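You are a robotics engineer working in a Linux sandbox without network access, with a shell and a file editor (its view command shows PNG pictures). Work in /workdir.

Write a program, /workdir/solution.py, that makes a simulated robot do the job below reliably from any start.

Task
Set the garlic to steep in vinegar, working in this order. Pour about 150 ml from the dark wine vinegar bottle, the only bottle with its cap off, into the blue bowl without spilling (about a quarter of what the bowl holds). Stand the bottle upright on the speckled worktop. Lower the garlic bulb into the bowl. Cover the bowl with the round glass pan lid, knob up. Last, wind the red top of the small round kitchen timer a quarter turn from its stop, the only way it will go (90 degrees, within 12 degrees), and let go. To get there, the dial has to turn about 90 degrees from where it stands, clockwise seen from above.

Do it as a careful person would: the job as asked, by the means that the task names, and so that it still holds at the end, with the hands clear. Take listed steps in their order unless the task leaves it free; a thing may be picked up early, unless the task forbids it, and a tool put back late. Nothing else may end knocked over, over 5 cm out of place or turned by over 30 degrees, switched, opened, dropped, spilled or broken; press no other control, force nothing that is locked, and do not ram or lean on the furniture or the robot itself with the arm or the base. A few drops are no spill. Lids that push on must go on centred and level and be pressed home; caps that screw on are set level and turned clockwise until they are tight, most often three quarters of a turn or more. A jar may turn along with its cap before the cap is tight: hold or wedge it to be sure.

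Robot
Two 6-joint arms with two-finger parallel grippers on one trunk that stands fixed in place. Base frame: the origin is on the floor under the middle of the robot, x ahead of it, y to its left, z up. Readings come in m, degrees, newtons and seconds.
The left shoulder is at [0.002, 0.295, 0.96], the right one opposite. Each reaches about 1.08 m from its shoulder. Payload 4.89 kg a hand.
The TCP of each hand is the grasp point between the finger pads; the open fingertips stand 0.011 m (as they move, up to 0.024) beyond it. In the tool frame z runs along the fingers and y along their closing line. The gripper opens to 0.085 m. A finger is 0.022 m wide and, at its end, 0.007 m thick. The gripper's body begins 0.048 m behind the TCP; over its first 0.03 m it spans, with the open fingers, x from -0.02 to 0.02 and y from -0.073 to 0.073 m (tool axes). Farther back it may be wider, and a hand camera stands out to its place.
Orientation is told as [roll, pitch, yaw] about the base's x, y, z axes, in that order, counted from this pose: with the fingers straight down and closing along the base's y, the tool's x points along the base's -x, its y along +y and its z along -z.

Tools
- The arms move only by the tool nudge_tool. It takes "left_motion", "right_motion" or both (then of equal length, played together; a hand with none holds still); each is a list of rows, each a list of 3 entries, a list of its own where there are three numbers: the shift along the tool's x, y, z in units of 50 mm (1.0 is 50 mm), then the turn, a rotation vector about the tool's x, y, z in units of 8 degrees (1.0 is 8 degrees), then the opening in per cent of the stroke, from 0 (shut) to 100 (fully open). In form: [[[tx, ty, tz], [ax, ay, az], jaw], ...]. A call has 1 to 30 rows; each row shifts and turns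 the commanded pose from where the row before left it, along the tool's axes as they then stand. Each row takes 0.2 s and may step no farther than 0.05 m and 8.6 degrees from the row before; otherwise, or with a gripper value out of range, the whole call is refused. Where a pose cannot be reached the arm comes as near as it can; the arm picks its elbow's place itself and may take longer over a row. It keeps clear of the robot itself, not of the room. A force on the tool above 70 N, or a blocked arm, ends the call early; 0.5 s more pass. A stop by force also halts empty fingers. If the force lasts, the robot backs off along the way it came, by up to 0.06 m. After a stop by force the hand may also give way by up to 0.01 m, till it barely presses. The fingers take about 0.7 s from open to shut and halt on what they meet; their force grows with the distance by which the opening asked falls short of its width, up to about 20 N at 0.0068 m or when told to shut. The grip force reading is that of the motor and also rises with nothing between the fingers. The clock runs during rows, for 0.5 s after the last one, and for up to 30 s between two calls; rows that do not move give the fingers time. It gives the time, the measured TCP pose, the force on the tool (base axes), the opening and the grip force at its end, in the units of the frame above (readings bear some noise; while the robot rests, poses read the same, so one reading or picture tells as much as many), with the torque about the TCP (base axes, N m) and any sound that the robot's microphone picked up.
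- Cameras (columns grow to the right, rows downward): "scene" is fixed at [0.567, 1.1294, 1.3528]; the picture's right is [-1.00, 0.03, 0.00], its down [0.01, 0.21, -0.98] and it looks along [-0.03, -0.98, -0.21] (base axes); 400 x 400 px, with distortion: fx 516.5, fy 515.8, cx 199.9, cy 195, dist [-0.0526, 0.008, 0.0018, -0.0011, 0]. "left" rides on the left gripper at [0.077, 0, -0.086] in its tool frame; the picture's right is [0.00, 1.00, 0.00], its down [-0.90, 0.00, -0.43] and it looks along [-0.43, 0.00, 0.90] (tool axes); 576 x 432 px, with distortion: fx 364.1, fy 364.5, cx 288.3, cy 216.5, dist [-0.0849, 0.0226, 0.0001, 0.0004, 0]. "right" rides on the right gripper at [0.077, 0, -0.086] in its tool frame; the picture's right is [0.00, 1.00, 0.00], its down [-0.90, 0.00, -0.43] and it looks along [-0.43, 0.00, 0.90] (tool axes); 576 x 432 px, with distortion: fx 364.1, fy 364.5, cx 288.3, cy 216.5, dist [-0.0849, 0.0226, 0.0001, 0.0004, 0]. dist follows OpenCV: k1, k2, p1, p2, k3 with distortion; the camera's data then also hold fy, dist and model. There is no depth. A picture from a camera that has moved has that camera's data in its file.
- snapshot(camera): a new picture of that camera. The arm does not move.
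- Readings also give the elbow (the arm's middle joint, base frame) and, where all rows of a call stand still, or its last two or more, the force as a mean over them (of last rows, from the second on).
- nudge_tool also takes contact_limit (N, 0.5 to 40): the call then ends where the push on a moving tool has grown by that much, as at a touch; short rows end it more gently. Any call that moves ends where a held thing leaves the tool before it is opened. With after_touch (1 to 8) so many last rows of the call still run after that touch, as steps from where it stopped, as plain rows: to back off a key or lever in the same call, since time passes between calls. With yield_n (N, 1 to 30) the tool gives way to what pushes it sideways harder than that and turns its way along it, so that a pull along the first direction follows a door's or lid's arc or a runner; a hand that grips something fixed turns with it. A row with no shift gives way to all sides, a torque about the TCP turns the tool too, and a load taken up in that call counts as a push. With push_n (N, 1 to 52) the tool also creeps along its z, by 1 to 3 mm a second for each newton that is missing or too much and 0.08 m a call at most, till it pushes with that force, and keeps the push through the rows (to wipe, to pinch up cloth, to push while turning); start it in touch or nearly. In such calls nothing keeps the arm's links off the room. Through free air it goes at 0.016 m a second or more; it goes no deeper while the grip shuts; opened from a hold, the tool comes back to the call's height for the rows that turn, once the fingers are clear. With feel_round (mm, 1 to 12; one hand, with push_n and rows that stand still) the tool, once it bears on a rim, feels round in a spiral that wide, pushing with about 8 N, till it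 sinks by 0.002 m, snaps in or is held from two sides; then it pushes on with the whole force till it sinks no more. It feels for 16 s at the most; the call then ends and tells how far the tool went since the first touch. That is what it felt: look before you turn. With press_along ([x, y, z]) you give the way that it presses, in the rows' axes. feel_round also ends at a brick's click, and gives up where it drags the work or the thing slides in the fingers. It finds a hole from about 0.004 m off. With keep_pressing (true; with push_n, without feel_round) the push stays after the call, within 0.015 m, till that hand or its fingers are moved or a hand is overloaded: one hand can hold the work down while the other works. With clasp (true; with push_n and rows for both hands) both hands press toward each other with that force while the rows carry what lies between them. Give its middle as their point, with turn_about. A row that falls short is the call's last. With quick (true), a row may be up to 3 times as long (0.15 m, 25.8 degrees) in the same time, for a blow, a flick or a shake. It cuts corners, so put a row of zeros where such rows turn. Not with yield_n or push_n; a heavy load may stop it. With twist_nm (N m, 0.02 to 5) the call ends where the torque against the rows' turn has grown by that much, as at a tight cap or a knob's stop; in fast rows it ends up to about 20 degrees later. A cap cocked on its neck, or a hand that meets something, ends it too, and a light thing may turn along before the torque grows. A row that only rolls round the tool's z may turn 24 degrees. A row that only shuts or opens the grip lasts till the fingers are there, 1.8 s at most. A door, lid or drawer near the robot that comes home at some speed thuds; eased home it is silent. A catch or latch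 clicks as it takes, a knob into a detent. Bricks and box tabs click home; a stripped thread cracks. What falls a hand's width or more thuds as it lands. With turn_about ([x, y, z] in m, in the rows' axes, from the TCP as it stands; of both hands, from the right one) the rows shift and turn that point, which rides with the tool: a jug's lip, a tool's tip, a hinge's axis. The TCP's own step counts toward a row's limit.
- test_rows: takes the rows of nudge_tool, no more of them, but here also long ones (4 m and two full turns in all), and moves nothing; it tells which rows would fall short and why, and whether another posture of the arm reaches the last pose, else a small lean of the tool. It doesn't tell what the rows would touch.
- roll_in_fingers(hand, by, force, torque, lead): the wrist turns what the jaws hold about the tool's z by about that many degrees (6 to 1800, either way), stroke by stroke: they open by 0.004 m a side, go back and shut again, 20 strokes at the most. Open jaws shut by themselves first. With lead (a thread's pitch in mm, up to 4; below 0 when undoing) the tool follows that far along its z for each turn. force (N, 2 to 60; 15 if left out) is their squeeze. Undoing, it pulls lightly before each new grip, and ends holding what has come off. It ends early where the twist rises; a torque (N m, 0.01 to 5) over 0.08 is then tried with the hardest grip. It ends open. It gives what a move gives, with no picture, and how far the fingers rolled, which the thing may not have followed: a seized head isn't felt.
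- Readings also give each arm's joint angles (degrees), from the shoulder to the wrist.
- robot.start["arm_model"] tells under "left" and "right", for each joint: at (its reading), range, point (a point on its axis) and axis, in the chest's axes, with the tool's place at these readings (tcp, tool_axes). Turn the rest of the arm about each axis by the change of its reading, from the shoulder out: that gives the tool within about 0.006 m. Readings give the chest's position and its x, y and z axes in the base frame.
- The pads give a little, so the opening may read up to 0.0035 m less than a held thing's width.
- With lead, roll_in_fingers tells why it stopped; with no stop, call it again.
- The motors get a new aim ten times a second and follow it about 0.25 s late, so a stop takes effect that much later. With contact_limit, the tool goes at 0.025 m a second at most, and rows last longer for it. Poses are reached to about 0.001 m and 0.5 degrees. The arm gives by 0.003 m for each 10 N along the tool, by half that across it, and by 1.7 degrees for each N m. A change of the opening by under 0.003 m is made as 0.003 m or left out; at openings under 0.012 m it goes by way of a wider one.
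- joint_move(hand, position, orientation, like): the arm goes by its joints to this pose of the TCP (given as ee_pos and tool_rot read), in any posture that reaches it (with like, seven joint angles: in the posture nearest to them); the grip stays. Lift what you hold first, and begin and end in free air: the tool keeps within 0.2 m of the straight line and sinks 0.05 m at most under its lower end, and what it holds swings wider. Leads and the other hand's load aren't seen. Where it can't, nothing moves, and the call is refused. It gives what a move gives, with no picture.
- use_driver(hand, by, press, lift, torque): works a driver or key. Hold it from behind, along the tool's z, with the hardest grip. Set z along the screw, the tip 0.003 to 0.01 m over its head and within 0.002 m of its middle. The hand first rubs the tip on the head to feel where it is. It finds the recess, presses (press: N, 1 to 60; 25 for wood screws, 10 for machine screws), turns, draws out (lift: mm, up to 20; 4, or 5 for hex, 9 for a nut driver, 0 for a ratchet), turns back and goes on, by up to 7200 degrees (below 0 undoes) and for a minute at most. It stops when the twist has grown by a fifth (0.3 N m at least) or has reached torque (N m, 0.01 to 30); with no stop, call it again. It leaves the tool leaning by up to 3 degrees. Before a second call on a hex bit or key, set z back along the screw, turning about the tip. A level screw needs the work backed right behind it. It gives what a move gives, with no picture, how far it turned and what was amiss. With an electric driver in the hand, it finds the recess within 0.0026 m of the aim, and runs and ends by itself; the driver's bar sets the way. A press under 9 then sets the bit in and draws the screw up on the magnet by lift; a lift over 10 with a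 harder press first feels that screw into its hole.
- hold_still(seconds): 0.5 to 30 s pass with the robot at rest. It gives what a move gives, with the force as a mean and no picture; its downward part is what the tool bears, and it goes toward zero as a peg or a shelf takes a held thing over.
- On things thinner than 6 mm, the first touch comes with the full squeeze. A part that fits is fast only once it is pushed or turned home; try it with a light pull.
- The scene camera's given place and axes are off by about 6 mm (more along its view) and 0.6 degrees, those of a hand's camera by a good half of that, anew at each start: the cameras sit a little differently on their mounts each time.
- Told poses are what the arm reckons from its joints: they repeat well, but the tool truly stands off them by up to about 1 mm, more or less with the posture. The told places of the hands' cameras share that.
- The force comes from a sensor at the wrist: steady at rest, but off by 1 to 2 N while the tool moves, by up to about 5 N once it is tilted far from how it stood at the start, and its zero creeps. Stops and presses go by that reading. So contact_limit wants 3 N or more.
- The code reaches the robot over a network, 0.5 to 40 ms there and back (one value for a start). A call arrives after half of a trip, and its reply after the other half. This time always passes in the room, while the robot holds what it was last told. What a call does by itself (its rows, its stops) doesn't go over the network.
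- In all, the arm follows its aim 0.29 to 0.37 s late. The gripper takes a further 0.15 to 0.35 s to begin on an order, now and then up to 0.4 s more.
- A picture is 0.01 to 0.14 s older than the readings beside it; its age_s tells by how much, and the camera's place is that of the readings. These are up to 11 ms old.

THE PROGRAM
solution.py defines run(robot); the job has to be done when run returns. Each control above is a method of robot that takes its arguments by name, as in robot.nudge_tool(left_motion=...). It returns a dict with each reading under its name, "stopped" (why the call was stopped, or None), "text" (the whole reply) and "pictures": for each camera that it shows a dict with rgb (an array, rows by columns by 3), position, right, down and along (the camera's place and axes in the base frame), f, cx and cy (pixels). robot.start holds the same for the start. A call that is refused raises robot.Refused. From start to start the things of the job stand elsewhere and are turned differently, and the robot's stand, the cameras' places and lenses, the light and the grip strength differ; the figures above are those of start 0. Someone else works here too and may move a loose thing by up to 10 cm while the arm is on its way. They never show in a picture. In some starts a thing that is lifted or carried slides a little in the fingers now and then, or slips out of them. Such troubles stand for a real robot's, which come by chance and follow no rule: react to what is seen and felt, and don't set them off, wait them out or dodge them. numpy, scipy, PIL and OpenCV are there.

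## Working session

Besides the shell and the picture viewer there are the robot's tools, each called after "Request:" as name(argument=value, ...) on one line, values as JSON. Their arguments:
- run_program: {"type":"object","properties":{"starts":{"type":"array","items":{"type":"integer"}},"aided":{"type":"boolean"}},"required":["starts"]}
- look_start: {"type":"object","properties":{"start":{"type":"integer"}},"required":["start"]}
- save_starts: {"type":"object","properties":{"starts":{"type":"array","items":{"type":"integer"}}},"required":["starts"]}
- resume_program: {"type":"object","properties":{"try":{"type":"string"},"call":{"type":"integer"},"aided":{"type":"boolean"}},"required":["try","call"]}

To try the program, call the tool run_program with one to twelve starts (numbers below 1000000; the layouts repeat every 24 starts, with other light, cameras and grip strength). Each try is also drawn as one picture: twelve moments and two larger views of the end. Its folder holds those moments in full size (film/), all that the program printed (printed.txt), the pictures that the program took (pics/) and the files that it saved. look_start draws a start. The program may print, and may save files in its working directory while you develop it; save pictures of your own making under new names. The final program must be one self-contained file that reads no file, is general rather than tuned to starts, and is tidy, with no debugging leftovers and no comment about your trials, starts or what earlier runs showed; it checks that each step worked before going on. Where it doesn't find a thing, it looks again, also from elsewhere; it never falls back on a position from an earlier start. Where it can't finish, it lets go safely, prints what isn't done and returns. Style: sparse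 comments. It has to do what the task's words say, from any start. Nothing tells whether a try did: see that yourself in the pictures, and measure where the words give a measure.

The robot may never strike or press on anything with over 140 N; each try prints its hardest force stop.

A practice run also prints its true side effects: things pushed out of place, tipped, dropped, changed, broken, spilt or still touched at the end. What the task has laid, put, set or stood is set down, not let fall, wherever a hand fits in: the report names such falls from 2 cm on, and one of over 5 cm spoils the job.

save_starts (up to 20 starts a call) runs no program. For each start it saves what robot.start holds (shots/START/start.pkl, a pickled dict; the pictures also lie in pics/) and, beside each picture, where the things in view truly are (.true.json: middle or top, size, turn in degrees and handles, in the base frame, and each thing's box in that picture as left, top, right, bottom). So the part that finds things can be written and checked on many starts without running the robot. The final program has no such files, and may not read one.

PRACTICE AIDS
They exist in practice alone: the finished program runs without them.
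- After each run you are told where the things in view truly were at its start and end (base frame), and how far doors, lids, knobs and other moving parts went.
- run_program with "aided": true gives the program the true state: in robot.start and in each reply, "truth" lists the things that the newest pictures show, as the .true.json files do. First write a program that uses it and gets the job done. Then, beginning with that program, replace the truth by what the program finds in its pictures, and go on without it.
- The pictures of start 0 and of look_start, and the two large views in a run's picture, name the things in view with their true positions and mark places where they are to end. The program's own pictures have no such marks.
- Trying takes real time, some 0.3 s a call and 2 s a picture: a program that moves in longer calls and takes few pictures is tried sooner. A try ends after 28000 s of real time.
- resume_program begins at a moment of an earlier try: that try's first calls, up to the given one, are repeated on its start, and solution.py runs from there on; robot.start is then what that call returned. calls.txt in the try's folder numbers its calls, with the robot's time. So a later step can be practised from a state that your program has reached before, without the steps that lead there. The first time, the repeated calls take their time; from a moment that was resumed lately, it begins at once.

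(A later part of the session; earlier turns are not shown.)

View /workdir/dev/m.png

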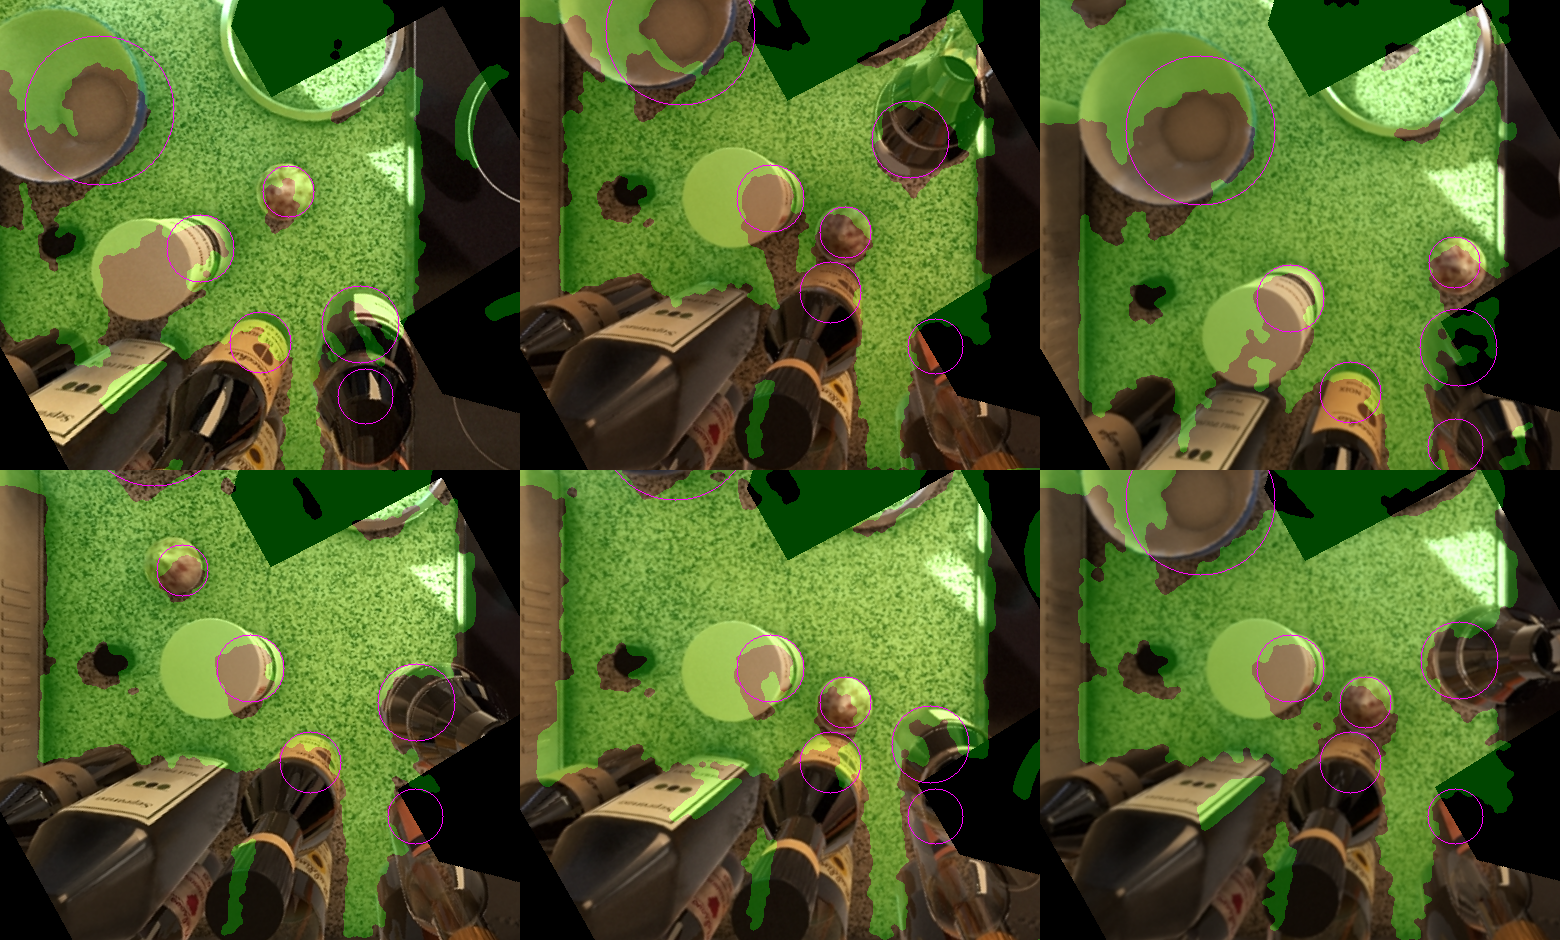

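```bash
cd /workdir; ls; ls dev runs
```

```text
dev
pics
runs
shots
solution.py
start0
dev:
base.py
c1.py
c2.py
c3.py
c4.py
k1.py
k2.py
m.png
m2.png
mont.py
nook.py
p0_head.py
p1_view.py
p2_find.py
prof.py
summ.py
summ2.py
t.py
vis.py

runs:
003_start2
004_start2
005_start2
006_start1
007_start10
007_start12
007_start15
007_start18
007_start3
007_start5
```

```bash
cd /workdir; cat dev/p0_head.py dev/p1_view.py dev/p2_find.py; cat dev/t.py
```

```text
"""Pour vinegar into the bowl, add the garlic, cover the bowl and wind the timer."""
import functools

import cv2
import numpy as np
from scipy import ndimage
from scipy.optimize import least_squares, minimize
from scipy.spatial.transform import Rotation

UP = np.array([0., 0., 1.])

# The part of the room that is mapped: its corner and its size in 1 mm cells.
MAP_CORNER = np.array([.28, -.72])
MAP_CELLS = (800, 1000)


class Trouble(Exception):
    """A step cannot be done."""


def turn(vector):
    return Rotation.from_rotvec(vector).as_matrix()


def turn_between(a, b):
    """Rotation vector, in the axes of a, that takes a to b."""
    return Rotation.from_matrix(a.T @ b).as_rotvec()


def bearing(degrees):
    angle = np.radians(degrees)
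    return np.stack([np.cos(angle), np.sin(angle), np.zeros_like(angle)], -1)


def at(xy, z):
    xy = np.asarray(xy, float)[..., :2]
    return np.concatenate([xy, np.broadcast_to(z, xy.shape[:-1])[..., None]], -1)


def map_points(step=1):
    cells = np.mgrid[:MAP_CELLS[0]:step, :MAP_CELLS[1]:step]
    return np.moveaxis(cells, 0, -1) / 1000 + MAP_CORNER


def blur(image, sigma):
    return cv2.GaussianBlur(image, (0, 0), sigma)


def disc(radius):
    return cv2.getStructuringElement(cv2.MORPH_ELLIPSE, (2 * radius + 1,) * 2)


# Pictures

class View:
    """A picture of a hand camera and where it was taken from."""

    def __init__(self, picture, hand, opening, mount):
        self.hand = hand
        self.rgb = picture['rgb'].astype(np.float32)
        self.grey = np.log(self.rgb.mean(2) + 12)
        self.lens = np.array([[picture['f'], 0, picture['cx']], [0, picture['fy'], picture['cy']], [0, 0, 1]])
        self.dist = np.array(picture['dist'], float)
        self.told = np.array(picture['position']), np.column_stack([picture[k] for k in ('right', 'down', 'along')])
        self.mount(mount)
        rows, columns = np.mgrid[:self.rgb.shape[0], :self.rgb.shape[1]]
        aside = abs(columns - picture['cx']) / picture['f'] - 4.2 * opening
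        below = (rows - picture['cy']) / picture['fy'] + 1.6 * (.085 - opening)
        self.hidden = (aside > -.06) & (below > .12 + np.clip(aside - .12, 0, .17))

    def mount(self, error):
        position, axes = self.told
        self.position, self.axes = position + axes @ error[:3], axes @ turn(error[3:])

    def project(self, points):
        x, y, depth = np.moveaxis((points - self.position) @ self.axes, -1, 0)
        ahead = depth > .7 * np.hypot(x, y)
        x, y = (np.where(ahead, v, 9) / np.where(ahead, depth, 1) for v in (x, y))
        k1, k2, p1, p2, k3 = self.dist
        r2 = np.minimum(x * x + y * y, 2)
        radial = 1 + r2 * (k1 + r2 * (k2 + r2 * k3))
        return (self.lens[0, 0] * (x * radial + 2 * p1 * x * y + p2 * (r2 + 2 * x * x)) + self.lens[0, 2],
                self.lens[1, 1] * (y * radial + 2 * p2 * x * y + p1 * (r2 + 2 * y * y)) + self.lens[1, 2])

    def sample(self, image, points):
        """The image's values at points of the room; NaN where the picture doesn't show them."""
        shape = points.shape[:-1]
        u, v = (np.resize(a, (a.size // 1024 + 1, 1024)).astype(np.float32) for a in self.project(points))
        image = image.astype(np.float32)
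        image[self.hidden] = np.nan
        values = cv2.remap(image, u, v, cv2.INTER_LINEAR, borderValue=(np.nan,) * 4)
        return values.reshape(-1, *image.shape[2:])[:int(np.prod(shape))].reshape(shape + image.shape[2:])

    @functools.cache
    def edges(self, sigma):
        """Edge strength times the cosine and sine of twice the edge normal's angle."""
        image = blur(np.log(self.rgb + 15), sigma)
        gx, gy = (sigma * cv2.Sobel(image, cv2.CV_32F, *axis) / 8 for axis in ((1, 0), (0, 1)))
        power = (gx * gx + gy * gy).mean(2)
        doubled = np.dstack([(gx * gx - gy * gy).mean(2), 2 * (gx * gy).mean(2)])
        return doubled / ((power + 1e-5) ** .5 * (power + .06 ** 2) ** .35 * .06 ** .3)[..., None]

    def follows(self, outline, offsets, sigma):
        """How well edges run along an outline, for each of its offsets: the sum and the share in sight."""
        points, tangents = outline
        middle = points + offsets.mean(0)
        du, dv = np.subtract(self.project(middle + 1e-4 * tangents), self.project(middle))
        angle = 2 * np.arctan2(du, -dv)
        edges = self.sample(self.edges(sigma), points + offsets[:, None])
        agree = edges[..., 0] * np.cos(angle) + edges[..., 1] * np.sin(angle)
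        return np.nan_to_num(agree).mean(1), np.isfinite(agree).mean(1)

    def speckle(self, top):
        """The fine pattern of the map's plane at this height, and where it is in the picture."""
        flat = self.sample(self.grey, at(map_points(), top))
        fine = blur(flat, .9) - blur(flat, 2.5)
        return .1 * np.tanh(np.nan_to_num(fine) / .1), np.isfinite(fine)


def match_speckle(first, second, top):
    """Pairs of map points at which two speckle() patterns show the same spot."""
    (a, seen_a), (b, seen_b) = first, second
    half, reach = 13, 13
    shared = cv2.erode((seen_a & seen_b).astype(np.uint8), np.ones((2 * half + 1,) * 2))
    margin = half + reach
    pairs = []
    for i in range(margin, MAP_CELLS[0] - margin, 24):
        for j in range(margin, MAP_CELLS[1] - margin, 24):
            patch = a[i - half:i + half + 1, j - half:j + half + 1]
            if not shared[i, j] or patch.std() < .015:
                continue
            fit = cv2.matchTemplate(b[i - margin:i + margin + 1, j - margin:j + margin + 1], patch, cv2.TM_CCOEFF_NORMED)
            u, v = np.unravel_index(fit.argmax(), fit.shape)
            if fit[u, v] < .6 or min(u, v) == 0 or max(u, v) == 2 * reach or (fit > .7 * fit[u, v]).sum() > 22:
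                continue
            shift = [k - reach + (lo - hi) / (2 * (lo + hi - 2 * fit[u, v]) - 1e-9)
                     for k, lo, hi in ((u, fit[u - 1, v], fit[u + 1, v]), (v, fit[u, v - 1], fit[u, v + 1]))]
            pairs.append([(i, j), (i + shift[0], j + shift[1])])
    return at(np.reshape(pairs, (-1, 2, 2)) / 1000 + MAP_CORNER, top)


def worktop_height(first, second):
    heights = np.arange(.84, 1.05, .015)
    counts = np.array([len(match_speckle(first.speckle(z), second.speckle(z), z)) for z in heights])
    if counts.max() < 8:
        raise Trouble('the speckled worktop is not in sight')
    best = counts > .6 * counts.max()
    return np.average(heights[best], weights=counts[best])


def calibrate(views, top):
    """The worktop's height and each camera's error on its mount, from the speckle seen in all views."""
    spread = np.r_[.05, np.tile([.004] * 3 + [.005] * 3, 2), np.tile([.0004] * 3 + [.0012] * 3, len(views))]
    guess = np.r_[top, np.zeros(len(spread) - 1)]

    def apply(values):
        mounts = {'left': values[1:7], 'right': values[7:13]}
        for view, own in zip(views, values[13:].reshape(-1, 6)):
            view.mount(mounts[view.hand] + own)
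        return values[0], mounts

    def landing(view, rays, height):
        rays = rays @ view.axes.T
        return view.position[:2] + rays[:, :2] * (height - view.position[2]) / rays[:, 2:]

    def misfit(values):
        height = apply(values)[0]
        gaps = [(landing(a, rays_a, height) - landing(b, rays_b, height)).ravel() for a, rays_a, b, rays_b in links]
        return np.concatenate([np.arcsinh(gap / .0003) for gap in gaps] + [(values - guess) / spread])

    unknowns = guess
    for _ in range(2):
        patterns = [view.speckle(top) for view in views]
        links = []
        for i, a in enumerate(views):
            for j, b in enumerate(views[:i]):
                pairs = match_speckle(patterns[i], patterns[j], top)
                if len(pairs) >= 5:
                    links.append((a, (pairs[:, 0] - a.position) @ a.axes, b, (pairs[:, 1] - b.position) @ b.axes))
        unknowns = least_squares(misfit, unknowns, x_scale=spread, max_nfev=25).x
        top, mounts = apply(unknowns)
    return top, mounts


def bare_worktop(views, top):
    """The map cells in which two views from different places show the same speckle."""
    patterns = [view.speckle(top) for view in views]
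    power = [blur(a * a, 3) for a, _ in patterns]
    bare = np.zeros(MAP_CELLS, np.uint8)
    for i, (a, _) in enumerate(patterns):
        for j, (b, _) in enumerate(patterns[:i]):
            if np.linalg.norm(views[i].position - views[j].position) > .05:
                alike = blur(a * b, 3) / np.sqrt((power[i] + 1e-4) * (power[j] + 1e-4))
                agree = cv2.morphologyEx((alike > .62).astype(np.uint8), cv2.MORPH_OPEN, disc(3))
                _, labels, stats, _ = cv2.connectedComponentsWithStats(agree)
                bare |= (stats[:, cv2.CC_STAT_AREA] > 450)[labels] & agree
    return cv2.morphologyEx(bare, cv2.MORPH_CLOSE, disc(3)) > 0


def spheroid_outline(centre, radius, half_height, eye, count=90):
    """Points and tangents of the outline of a spheroid; a flat one is a level ring."""
    scale = np.array([radius, radius, max(half_height, 1e-5)])
    sight = (eye - centre) / scale
    distance = np.linalg.norm(sight)
    across = np.cross(sight, [.01, 1, 0])
    plane = np.array([across, np.cross(sight / distance, across)]) / np.linalg.norm(across)
    ring = bearing(np.arange(count) * 360 / count)[:, :2]
    points = ring @ plane * np.sqrt(1 - distance ** -2) + sight / distance ** 2
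    return centre + points * scale, (ring[:, ::-1] * [-1, 1]) @ plane * scale / radius
import pickle,glob,os,sys,time
ns={}
def lib():
    for f in sorted(glob.glob('/workdir/dev/p[0-9]_*.py')): exec(compile(open(f).read(),f,'exec'),ns)
    return ns
globals().update(lib())
np.set_printoptions(precision=4,suppress=True,linewidth=160)
SUR=['La','Lb','Lt','Lc','Ld','Ra','Rb','Rc']
def load(d,names=None):
    V={};T={}
    for f in sorted(glob.glob(d+'/*.pkl'),key=os.path.getmtime):
        n=os.path.basename(f)[:-4]
        if n=='cal' or (names and n not in names): continue
        p=pickle.load(open(f,'rb')); s=p['state']
        h=min(('left','right'),key=lambda h:np.linalg.norm(np.array(s[h+'_ee_pos'])-p['position']))
        V[n]=View(p,h,s[h+'_opening'],np.zeros(6)); V[n].state=s
        V[n].truth={t['name']:t for t in p['truth'] or []}
        for k,t in V[n].truth.items(): T.setdefault(k,t)
    return V,T
def loadcal(d,fresh=False):
    V,T=load(d)
    if fresh or not os.path.exists(d+'/cal.pkl'):
        top=worktop_height(V['La'],V['Lb']); print('top0',top)
        top,m=calibrate([V[n] for n in SUR if n in V],top)
        bare=bare_worktop([V[n] for n in SUR if n in V],top)
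        pickle.dump((top,m,bare,{n:(V[n].position,V[n].axes) for n in SUR if n in V}),open(d+'/cal.pkl','wb'))
    top,m,bare,own=pickle.load(open(d+'/cal.pkl','rb'))
    for v in V.values(): v.mount(m[v.hand])
    for n,(p,a) in own.items(): V[n].position,V[n].axes=p,a
    return V,T,top,m,bare
def save(im,f='/workdir/dev/m.png'): cv2.imwrite(f,np.ascontiguousarray(np.nan_to_num(im).clip(0,255).astype(np.uint8)[...,::-1]))
def tile(ims,c):
    ims=list(ims)
    while len(ims)%c: ims.append(ims[0]*0)
    return np.vstack([np.hstack(ims[i:i+c]) for i in range(0,len(ims),c)])
RUNS=sorted(glob.glob('/workdir/runs/007_*'))
```

```bash
cd /workdir; cat dev/base.py; cat solution.py | tail -80; cat dev/nook.py
```

```text
import numpy as np, cv2, pickle, time
from scipy.spatial.transform import Rotation as Rot
R0 = np.diag([-1., 1., -1.])
def rot_of(rpy): return Rot.from_euler('xyz', rpy, degrees=True).as_matrix() @ R0
def rpy_of(R): return Rot.from_matrix(R @ R0).as_euler('xyz', degrees=True)
def rv(v): return Rot.from_rotvec(v).as_matrix()
def logR(R): return Rot.from_matrix(R).as_rotvec()
def aim(heading, dip, roll=0.):
    h, d = np.radians([heading, dip])
    z = np.array([np.cos(h)*np.cos(d), np.sin(h)*np.cos(d), -np.sin(d)])
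    x = np.array([np.cos(h)*np.sin(d), np.sin(h)*np.sin(d), np.cos(d)])
    return np.stack([x, np.cross(z, x), z], 1) @ rv([0, 0, np.radians(roll)])
J = [0, 1, 3, 4, 5, 6]
class Kin:
    def __init__(s, start, hand):
        m = start['arm_model'][hand]; c = np.array(start['chest position'])
        s.at = np.array(m['at'])[J]; s.rng = np.array(m['range'])[J]
        s.pt = np.array(m['point'])[J] + c; s.ax = np.array(m['axis'])[J]
        s.ax /= np.linalg.norm(s.ax, axis=1)[:, None]
        s.tcp = np.array(m['tcp']) + c; s.R = np.array(m['tool_axes']).T
    def fk(s, q):
        R = np.eye(3); t = np.zeros(3); P = []; A = []
        for i in range(6):
            P.append(R @ s.pt[i] + t); A.append(R @ s.ax[i])
            Ri = rv(s.ax[i]*np.radians(q[i]-s.at[i]))
            t = t + R @ (s.pt[i] - Ri @ s.pt[i]); R = R @ Ri
        return R @ s.tcp + t, R @ s.R, np.array(P), np.array(A)
    def ik(s, p, R, q):
        q = np.array(q, float)
        for _ in range(100):
            pp, RR, P, A = s.fk(q)
            e = np.r_[p-pp, logR(R @ RR.T)*.3]
            if np.linalg.norm(e) < 1e-4: return q
            Jm = np.r_[np.cross(A, pp-P).T, A.T*.3]
            d = np.linalg.solve(Jm.T@Jm + 1e-4*np.eye(6), Jm.T@e)
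            q += np.degrees(d*min(1, .3/np.abs(d).max()))
        return None
class Bot:
    def __init__(s, robot):
        s.r = robot; s.last = robot.start; s.jaw = {'left': 100, 'right': 100}; s.n = 0
    def pose(s, h): return np.array(s.last[h+'_ee_pos']), rot_of(s.last[h+'_tool_rot'])
    def path(s, h, poses, jaw=None, **kw):
        if jaw is not None: s.jaw[h] = jaw
        p, R = s.pose(h); rows = []
        for p1, R1 in poses:
            rows.append([list(map(float, R.T@(p1-p)/.05)), list(map(float, np.degrees(logR(R.T@R1))/8)), s.jaw[h]]); p, R = p1, R1
        for i in range(0, len(rows), 30):
            s.last = s.r.nudge_tool(**{h+'_motion': rows[i:i+30]}, **kw)
            if s.last['stopped']: print('STOP', s.last['stopped']); break
        return s.last
    def move(s, h, p1, R1=None, step=.04, turn=7., jaw=None, **kw):
        p, R = s.pose(h); p1 = np.array(p1, float)
        if R1 is None: R1 = R
        w = logR(R.T@R1)
        n = int(max(1, np.ceil(1.2*max(np.linalg.norm(p1-p)/step, np.degrees(np.linalg.norm(w))/turn))))
        v = np.minimum(1, np.minimum(np.arange(1, n+1), np.arange(n, 0, -1))/max(1, n/6)); u = np.cumsum(v)/v.sum()
        s.path(h, [(p+(p1-p)*a, R@rv(w*a)) for a in u], jaw, **kw)
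        p, R = s.pose(h)
        print('move', h, np.round(p1, 3), 'err mm', np.round((p-p1)*1e3, 1), np.round(np.degrees(logR(R@R1.T)), 1), 'q', s.last[h+'_joint angles'], 'F', s.last[h+'_contact_force'], 't', s.last['time'], list(s.last.get('pictures', {})))
        return s.last
    def snap(s, cam, name):
        r = s.r.snapshot(camera=cam)
        pickle.dump(dict(r['pictures'][cam], state={k: v for k, v in s.last.items() if k not in ('pictures', 'arm_model')}, truth=r.get('truth')), open(name+'.pkl', 'wb'))
        return r
        R = np.eye(3); t = np.zeros(3); P = []; A = []
        for i in range(6):
            P.append(R @ s.pt[i] + t); A.append(R @ s.ax[i])
            Ri = rv(s.ax[i]*np.radians(q[i]-s.at[i]))
            t = t + R @ (s.pt[i] - Ri @ s.pt[i]); R = R @ Ri
        return R @ s.tcp + t, R @ s.R, np.array(P), np.array(A)
    def ik(s, p, R, q):
        q = np.array(q, float)
        for _ in range(100):
            pp, RR, P, A = s.fk(q)
            e = np.r_[p-pp, logR(R @ RR.T)*.3]
            if np.linalg.norm(e) < 1e-4: return q
            Jm = np.r_[np.cross(A, pp-P).T, A.T*.3]
            d = np.linalg.solve(Jm.T@Jm + 1e-4*np.eye(6), Jm.T@e)
            q += np.degrees(d*min(1, .3/np.abs(d).max()))
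        return None
class Bot:
    def __init__(s, robot):
        s.r = robot; s.last = robot.start; s.jaw = {'left': 100, 'right': 100}; s.n = 0
    def pose(s, h): return np.array(s.last[h+'_ee_pos']), rot_of(s.last[h+'_tool_rot'])
    def path(s, h, poses, jaw=None, **kw):
        if jaw is not None: s.jaw[h] = jaw
        p, R = s.pose(h); rows = []
        for p1, R1 in poses:
            rows.append([list(map(float, R.T@(p1-p)/.05)), list(map(float, np.degrees(logR(R.T@R1))/8)), s.jaw[h]]); p, R = p1, R1
        for i in range(0, len(rows), 30):
            s.last = s.r.nudge_tool(**{h+'_motion': rows[i:i+30]}, **kw)
            if s.last['stopped']: print('STOP', s.last['stopped']); break
        return s.last
    def move(s, h, p1, R1=None, step=.04, turn=7., jaw=None, **kw):
        p, R = s.pose(h); p1 = np.array(p1, float)
        if R1 is None: R1 = R
        w = logR(R.T@R1)
        n = int(max(1, np.ceil(1.2*max(np.linalg.norm(p1-p)/step, np.degrees(np.linalg.norm(w))/turn))))
        v = np.minimum(1, np.minimum(np.arange(1, n+1), np.arange(n, 0, -1))/max(1, n/6)); u = np.cumsum(v)/v.sum()
        s.path(h, [(p+(p1-p)*a, R@rv(w*a)) for a in u], jaw, **kw)
        p, R = s.pose(h)
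        print('move', h, np.round(p1, 3), 'err mm', np.round((p-p1)*1e3, 1), np.round(np.degrees(logR(R@R1.T)), 1), 'q', s.last[h+'_joint angles'], 'F', s.last[h+'_contact_force'], 't', s.last['time'], list(s.last.get('pictures', {})))
        return s.last
    def snap(s, cam, name):
        r = s.r.snapshot(camera=cam)
        pickle.dump(dict(r['pictures'][cam], state={k: v for k, v in s.last.items() if k not in ('pictures', 'arm_model')}, truth=r.get('truth')), open(name+'.pkl', 'wb'))
        return r
def run(robot):
    import io, contextlib
    with contextlib.redirect_stdout(io.StringIO()):
        go(robot)
def go(robot):
    b=Bot(robot); K=Kin(robot.start,'left')
    T={t['name']:t for t in robot.start['truth']}
    def snap(c,n):
        r=b.snap(c,n); T.update({t['name']:t for t in r['truth']})
    def jm(p,R,like):
        q=K.ik(np.array(p),R,like); b.last=robot.joint_move(hand='left',position=list(p),orientation=list(rpy_of(R)),like=[q[0],q[1],0,*q[2:]])
    b.move('right',[.47,-.2,1.27],aim(35,90,180)); snap('right','Rb')
    b.move('right',[.46,-.27,1.25],aim(10,68,150)); snap('right','Rc')
    b.move('right',[.46,-.36,1.27],aim(0,90,180)); snap('right','Ra')
    tim=np.array(T['dial']['centre']); k=np.r_[tim[:2],1.005]
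    b.move('right',k+[0,0,.26],aim(20,90,180))
    b.move('right',k+[0,0,.07],aim(20,90,180)); snap('right','t1')
    b.move('right',k+[0,0,.26],aim(0,90,180))
    bowl=np.array(T['cereal bowl']['centre'])
    b.move('right',[bowl[0]-.09,bowl[1]-.07,1.24],aim(15,90,180)); snap('right','w')
    b.move('right',[.42,-.36,1.27],aim(0,90,180))
    b.move('left',[.6,.2,1.26],aim(-50,90,180)); snap('left','Lb')
    b.move('left',[.52,.0,1.26],aim(0,90,180)); snap('left','La')
    b.move('left',[.66,.06,1.27],aim(-30,70,90))
    b.move('left',[.72,.06,1.27],aim(-60,55,0)); snap('left','Lt')
    b.move('left',[.6,.15,1.27],aim(-30,70,90))
    lid=np.array(T['saucepan lid']['centre']); R=aim(-30,75,180)
    b.move('left',np.r_[lid[:2],1.]-R[:,2]*.25,R)
    b.move('left',np.r_[lid[:2],1.]-R[:,2]*.1,R); snap('left','l1')
    b.move('left',np.r_[lid[:2],1.]-R[:,2]*.25,R)
    b.move('left',[.48,.3,1.28],aim(0,90,180))
    jm([.55,.25,1.26],aim(-25,25),[0,0,90,-20,-70,0]); snap('left','Lc')
    b.move('left',[.55,.03,1.24],aim(-12,22)); snap('left','Ld')
    bot=np.array(T['wine vinegar bottle']['centre']); R=aim(-25,20); g=np.r_[bot[:2],1.04]; d=np.array([np.cos(np.radians(-25)),np.sin(np.radians(-25)),0])
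    b.move('left',g-d*.2+[0,0,.15],R); snap('left','b0')
    bot=np.array(T['wine vinegar bottle']['centre']); g=np.r_[bot[:2],1.04]
    b.move('left',g-R[:,2]*.11,R); snap('left','b1')
import sys; sys.path.insert(0,'dev')
from base import *
def hand(w):
    P=[]
    for z,y,x in [(.013,w/2+.008,.011),(0,w/2+.008,.011),(-.018,w/2+.008,.011),(-.032,w/2+.02,.0135),(-.047,w/2+.031,.0135),(-.065,w/2+.028,.0135),(-.09,.067,.0135)]:
        P+=[(a*x,b*y,z) for a in(-1,0,1) for b in(-1,1)]
    for z in np.arange(-.095,-.3,-.02): P+=[(.04*np.cos(a),.04*np.sin(a),z) for a in np.arange(0,6.28,.5)]
    P+=[(x,y,z) for x in(-.055,.065,.095) for y in(-.015,.015) for z in(-.078,-.115)]
    return np.array(P)
def clear(P,obs):
    c=(P[:,2]-.945).min()
    for x,y,prof in obs:
        h=P[:,2]-.945; r=np.interp(h,*prof); top=prof[0][-1]
        d=np.hypot(P[:,0]-x,P[:,1]-y)-r
        c=min(c,np.where(h>top,np.hypot(np.maximum(d,0),h-top),d).min())
    return c
vin=([0,.113,.15,.17,.22,.253],[.039,.039,.028,.029,.013,.013])
obs=[(.728,-.05,([0,.121],[.034,.037])),(.822,.01,([0,.12,.19,.265],[.031,.031,.014,.016])),(.876,.115,([0,.15,.23],[.028,.028,.015])),(.846,-.095,([0,.29],[.04,.04])),(.904,0,([0,.28],[.035,.035])),(.5,.04,([0,.058],[.03,.02])),(.56,-.14,([0,.068],[.075,.075]))]
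H=hand(.066)
for name,extra in [('none',[]),('nominal',[(.804,.11,vin)]),('.65,-.02',[(.65,-.02,vin)]),('.63,.1',[(.63,.1,vin)]),('.72,.119',[(.72,.119,vin)])]:
    res=[]
    for hd in range(-90,60,10):
        for dip in (30,45,55,65,75,85):
            for roll in range(-180,180,15):
                R=aim(hd,dip,roll)
                if abs(R[2,1])>.3: continue
                res.append((round(clear(np.array([.762,.025,.975])+H@R.T,obs+extra)*1e3,1),hd,dip,roll))
    res.sort(reverse=True); print(name)
    for dip in (30,45,55,65,75,85): print('   ',[r for r in res if r[2]==dip][:4])
```

```bash
cd /workdir; python3 dev/mont.py runs/007_start5 La Lb Lt Lc Ld Ra Rb Rc b1; cat dev/mont.py; cat dev/c4.py; ls runs/006_start1 runs/005_start2
```

```text
import sys,pickle
from PIL import Image, ImageDraw
d=sys.argv[1]; N=sys.argv[2:]
c=min(3,len(N)); W=Image.new('RGB',(576*c,432*((len(N)+c-1)//c)))
for i,n in enumerate(N):
    im=Image.open(f'{d}/{n}').convert('RGB') if n.endswith('png') else Image.fromarray(pickle.load(open(f'{d}/{n}.pkl','rb'))['rgb'])
    ImageDraw.Draw(im).text((4,4),n,fill=(0,255,0)); W.paste(im,((i%c)*576,(i//c)*432))
W.save('/workdir/dev/m.png')
from t import *
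D=[loadcal(d,True) for d in RUNS]
print([round(d[2],4) for d in D])
def scan(name,views,rs,hs,c=0):
    S=np.zeros((len(hs),len(rs)))
    g=np.array([(a,b,0) for a in(-.0007,0,.0007) for b in(-.0007,0,.0007)])
    for V,T,top,m,bare in D:
        for n in views:
            v=V[n]; xy=T[name]['centre']
            for i,h in enumerate(hs):
                for j,r in enumerate(rs):
                    S[i,j]+=v.follows(spheroid_outline(at(xy,.945+h),r,c,v.position),g,.8)[0].max()
    S/=len(D)*len(views); pk=(S==ndimage.maximum_filter(S,3))
    print(name,c,sorted([(round(S[i,j],2),round(float(rs[j]),4),round(float(hs[i]),4)) for i,j in zip(*np.nonzero(pk))],reverse=True)[:4])
A=lambda a,b,s:np.arange(a,b,s)
scan('cereal bowl',['w','Rb','La','Ld'],A(.069,.078,.0007),A(.061,.072,.001))
scan('saucepan lid',['l1','La','Lb','Rb'],A(.073,.093,.001),A(0,.022,.0015))
scan('saucepan lid',['l1','La','Lb','Rb'],A(.018,.023,.0005),A(.046,.059,.001),.006)
scan('dial',['t1','Ra','Rc'],A(.026,.034,.0007),A(.042,.058,.001),.005)
for c in (.018,.022): scan('garlic bulb',['La','Lt','Ld','b0'],A(.023,.029,.0007),A(.017,.028,.001),c)
ims=[]
for V,T,top,m,bare in D:
    im=np.nan_to_num(V['Lt'].sample(V['Lt'].rgb,at(map_points(),top))); im[...,1]+=bare*70; im=np.ascontiguousarray(im)
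    for n,r in [('garlic bulb',26),('wine vinegar bottle',39),('bicarbonate tub',34),('walnut oil bottle',31),('cider vinegar bottle',28),('cereal bowl',75)]:
        if n in T: c=((np.array(T[n]['centre'][:2])-MAP_CORNER)*1000).round().astype(int); cv2.circle(im,(int(c[1]),int(c[0])),r,(255,0,255),1)
    ims.append(im[250:720,420:940])
save(tile(ims,3))
runs/005_start2:
b0.pkl
b1.pkl
b2.pkl
b3.pkl
b4.pkl
b5.pkl
calls.txt
e.pkl
film
film.png
l74.pkl
pics
printed.txt
r_0.pkl
r_60.pkl
r_60a.pkl
r_62.pkl
r_62a.pkl
r_64.pkl
r_64a.pkl
r_66.pkl
r_66a.pkl
r_68.pkl
r_68a.pkl
r_70.pkl
r_70a.pkl
r_72.pkl
r_72a.pkl
r_74.pkl
r_74a.pkl
r_76.pkl
r_76a.pkl
r_78.pkl
r_78a.pkl
r_80.pkl
r_80a.pkl
r_82.pkl
r_82a.pkl
r_84.pkl
r_84a.pkl
r_86.pkl
r_86a.pkl
r_end.pkl
s.pkl
solution.py

runs/006_start1:
La.pkl
Lb.pkl
Lc.pkl
Ld.pkl
Le.pkl
Ra.pkl
Rb.pkl
Rc.pkl
calls.txt
film
film.png
g0.pkl
g1.pkl
g2.pkl
g3.pkl
g4.pkl
l0.pkl
l1.pkl
l2.pkl
l3.pkl
l3r.pkl
l4.pkl
pics
printed.txt
solution.py
t-15.pkl
t-45.pkl
t0.pkl
t1.pkl
t15.pkl
t2.pkl
t5.pkl
t6.pkl
```

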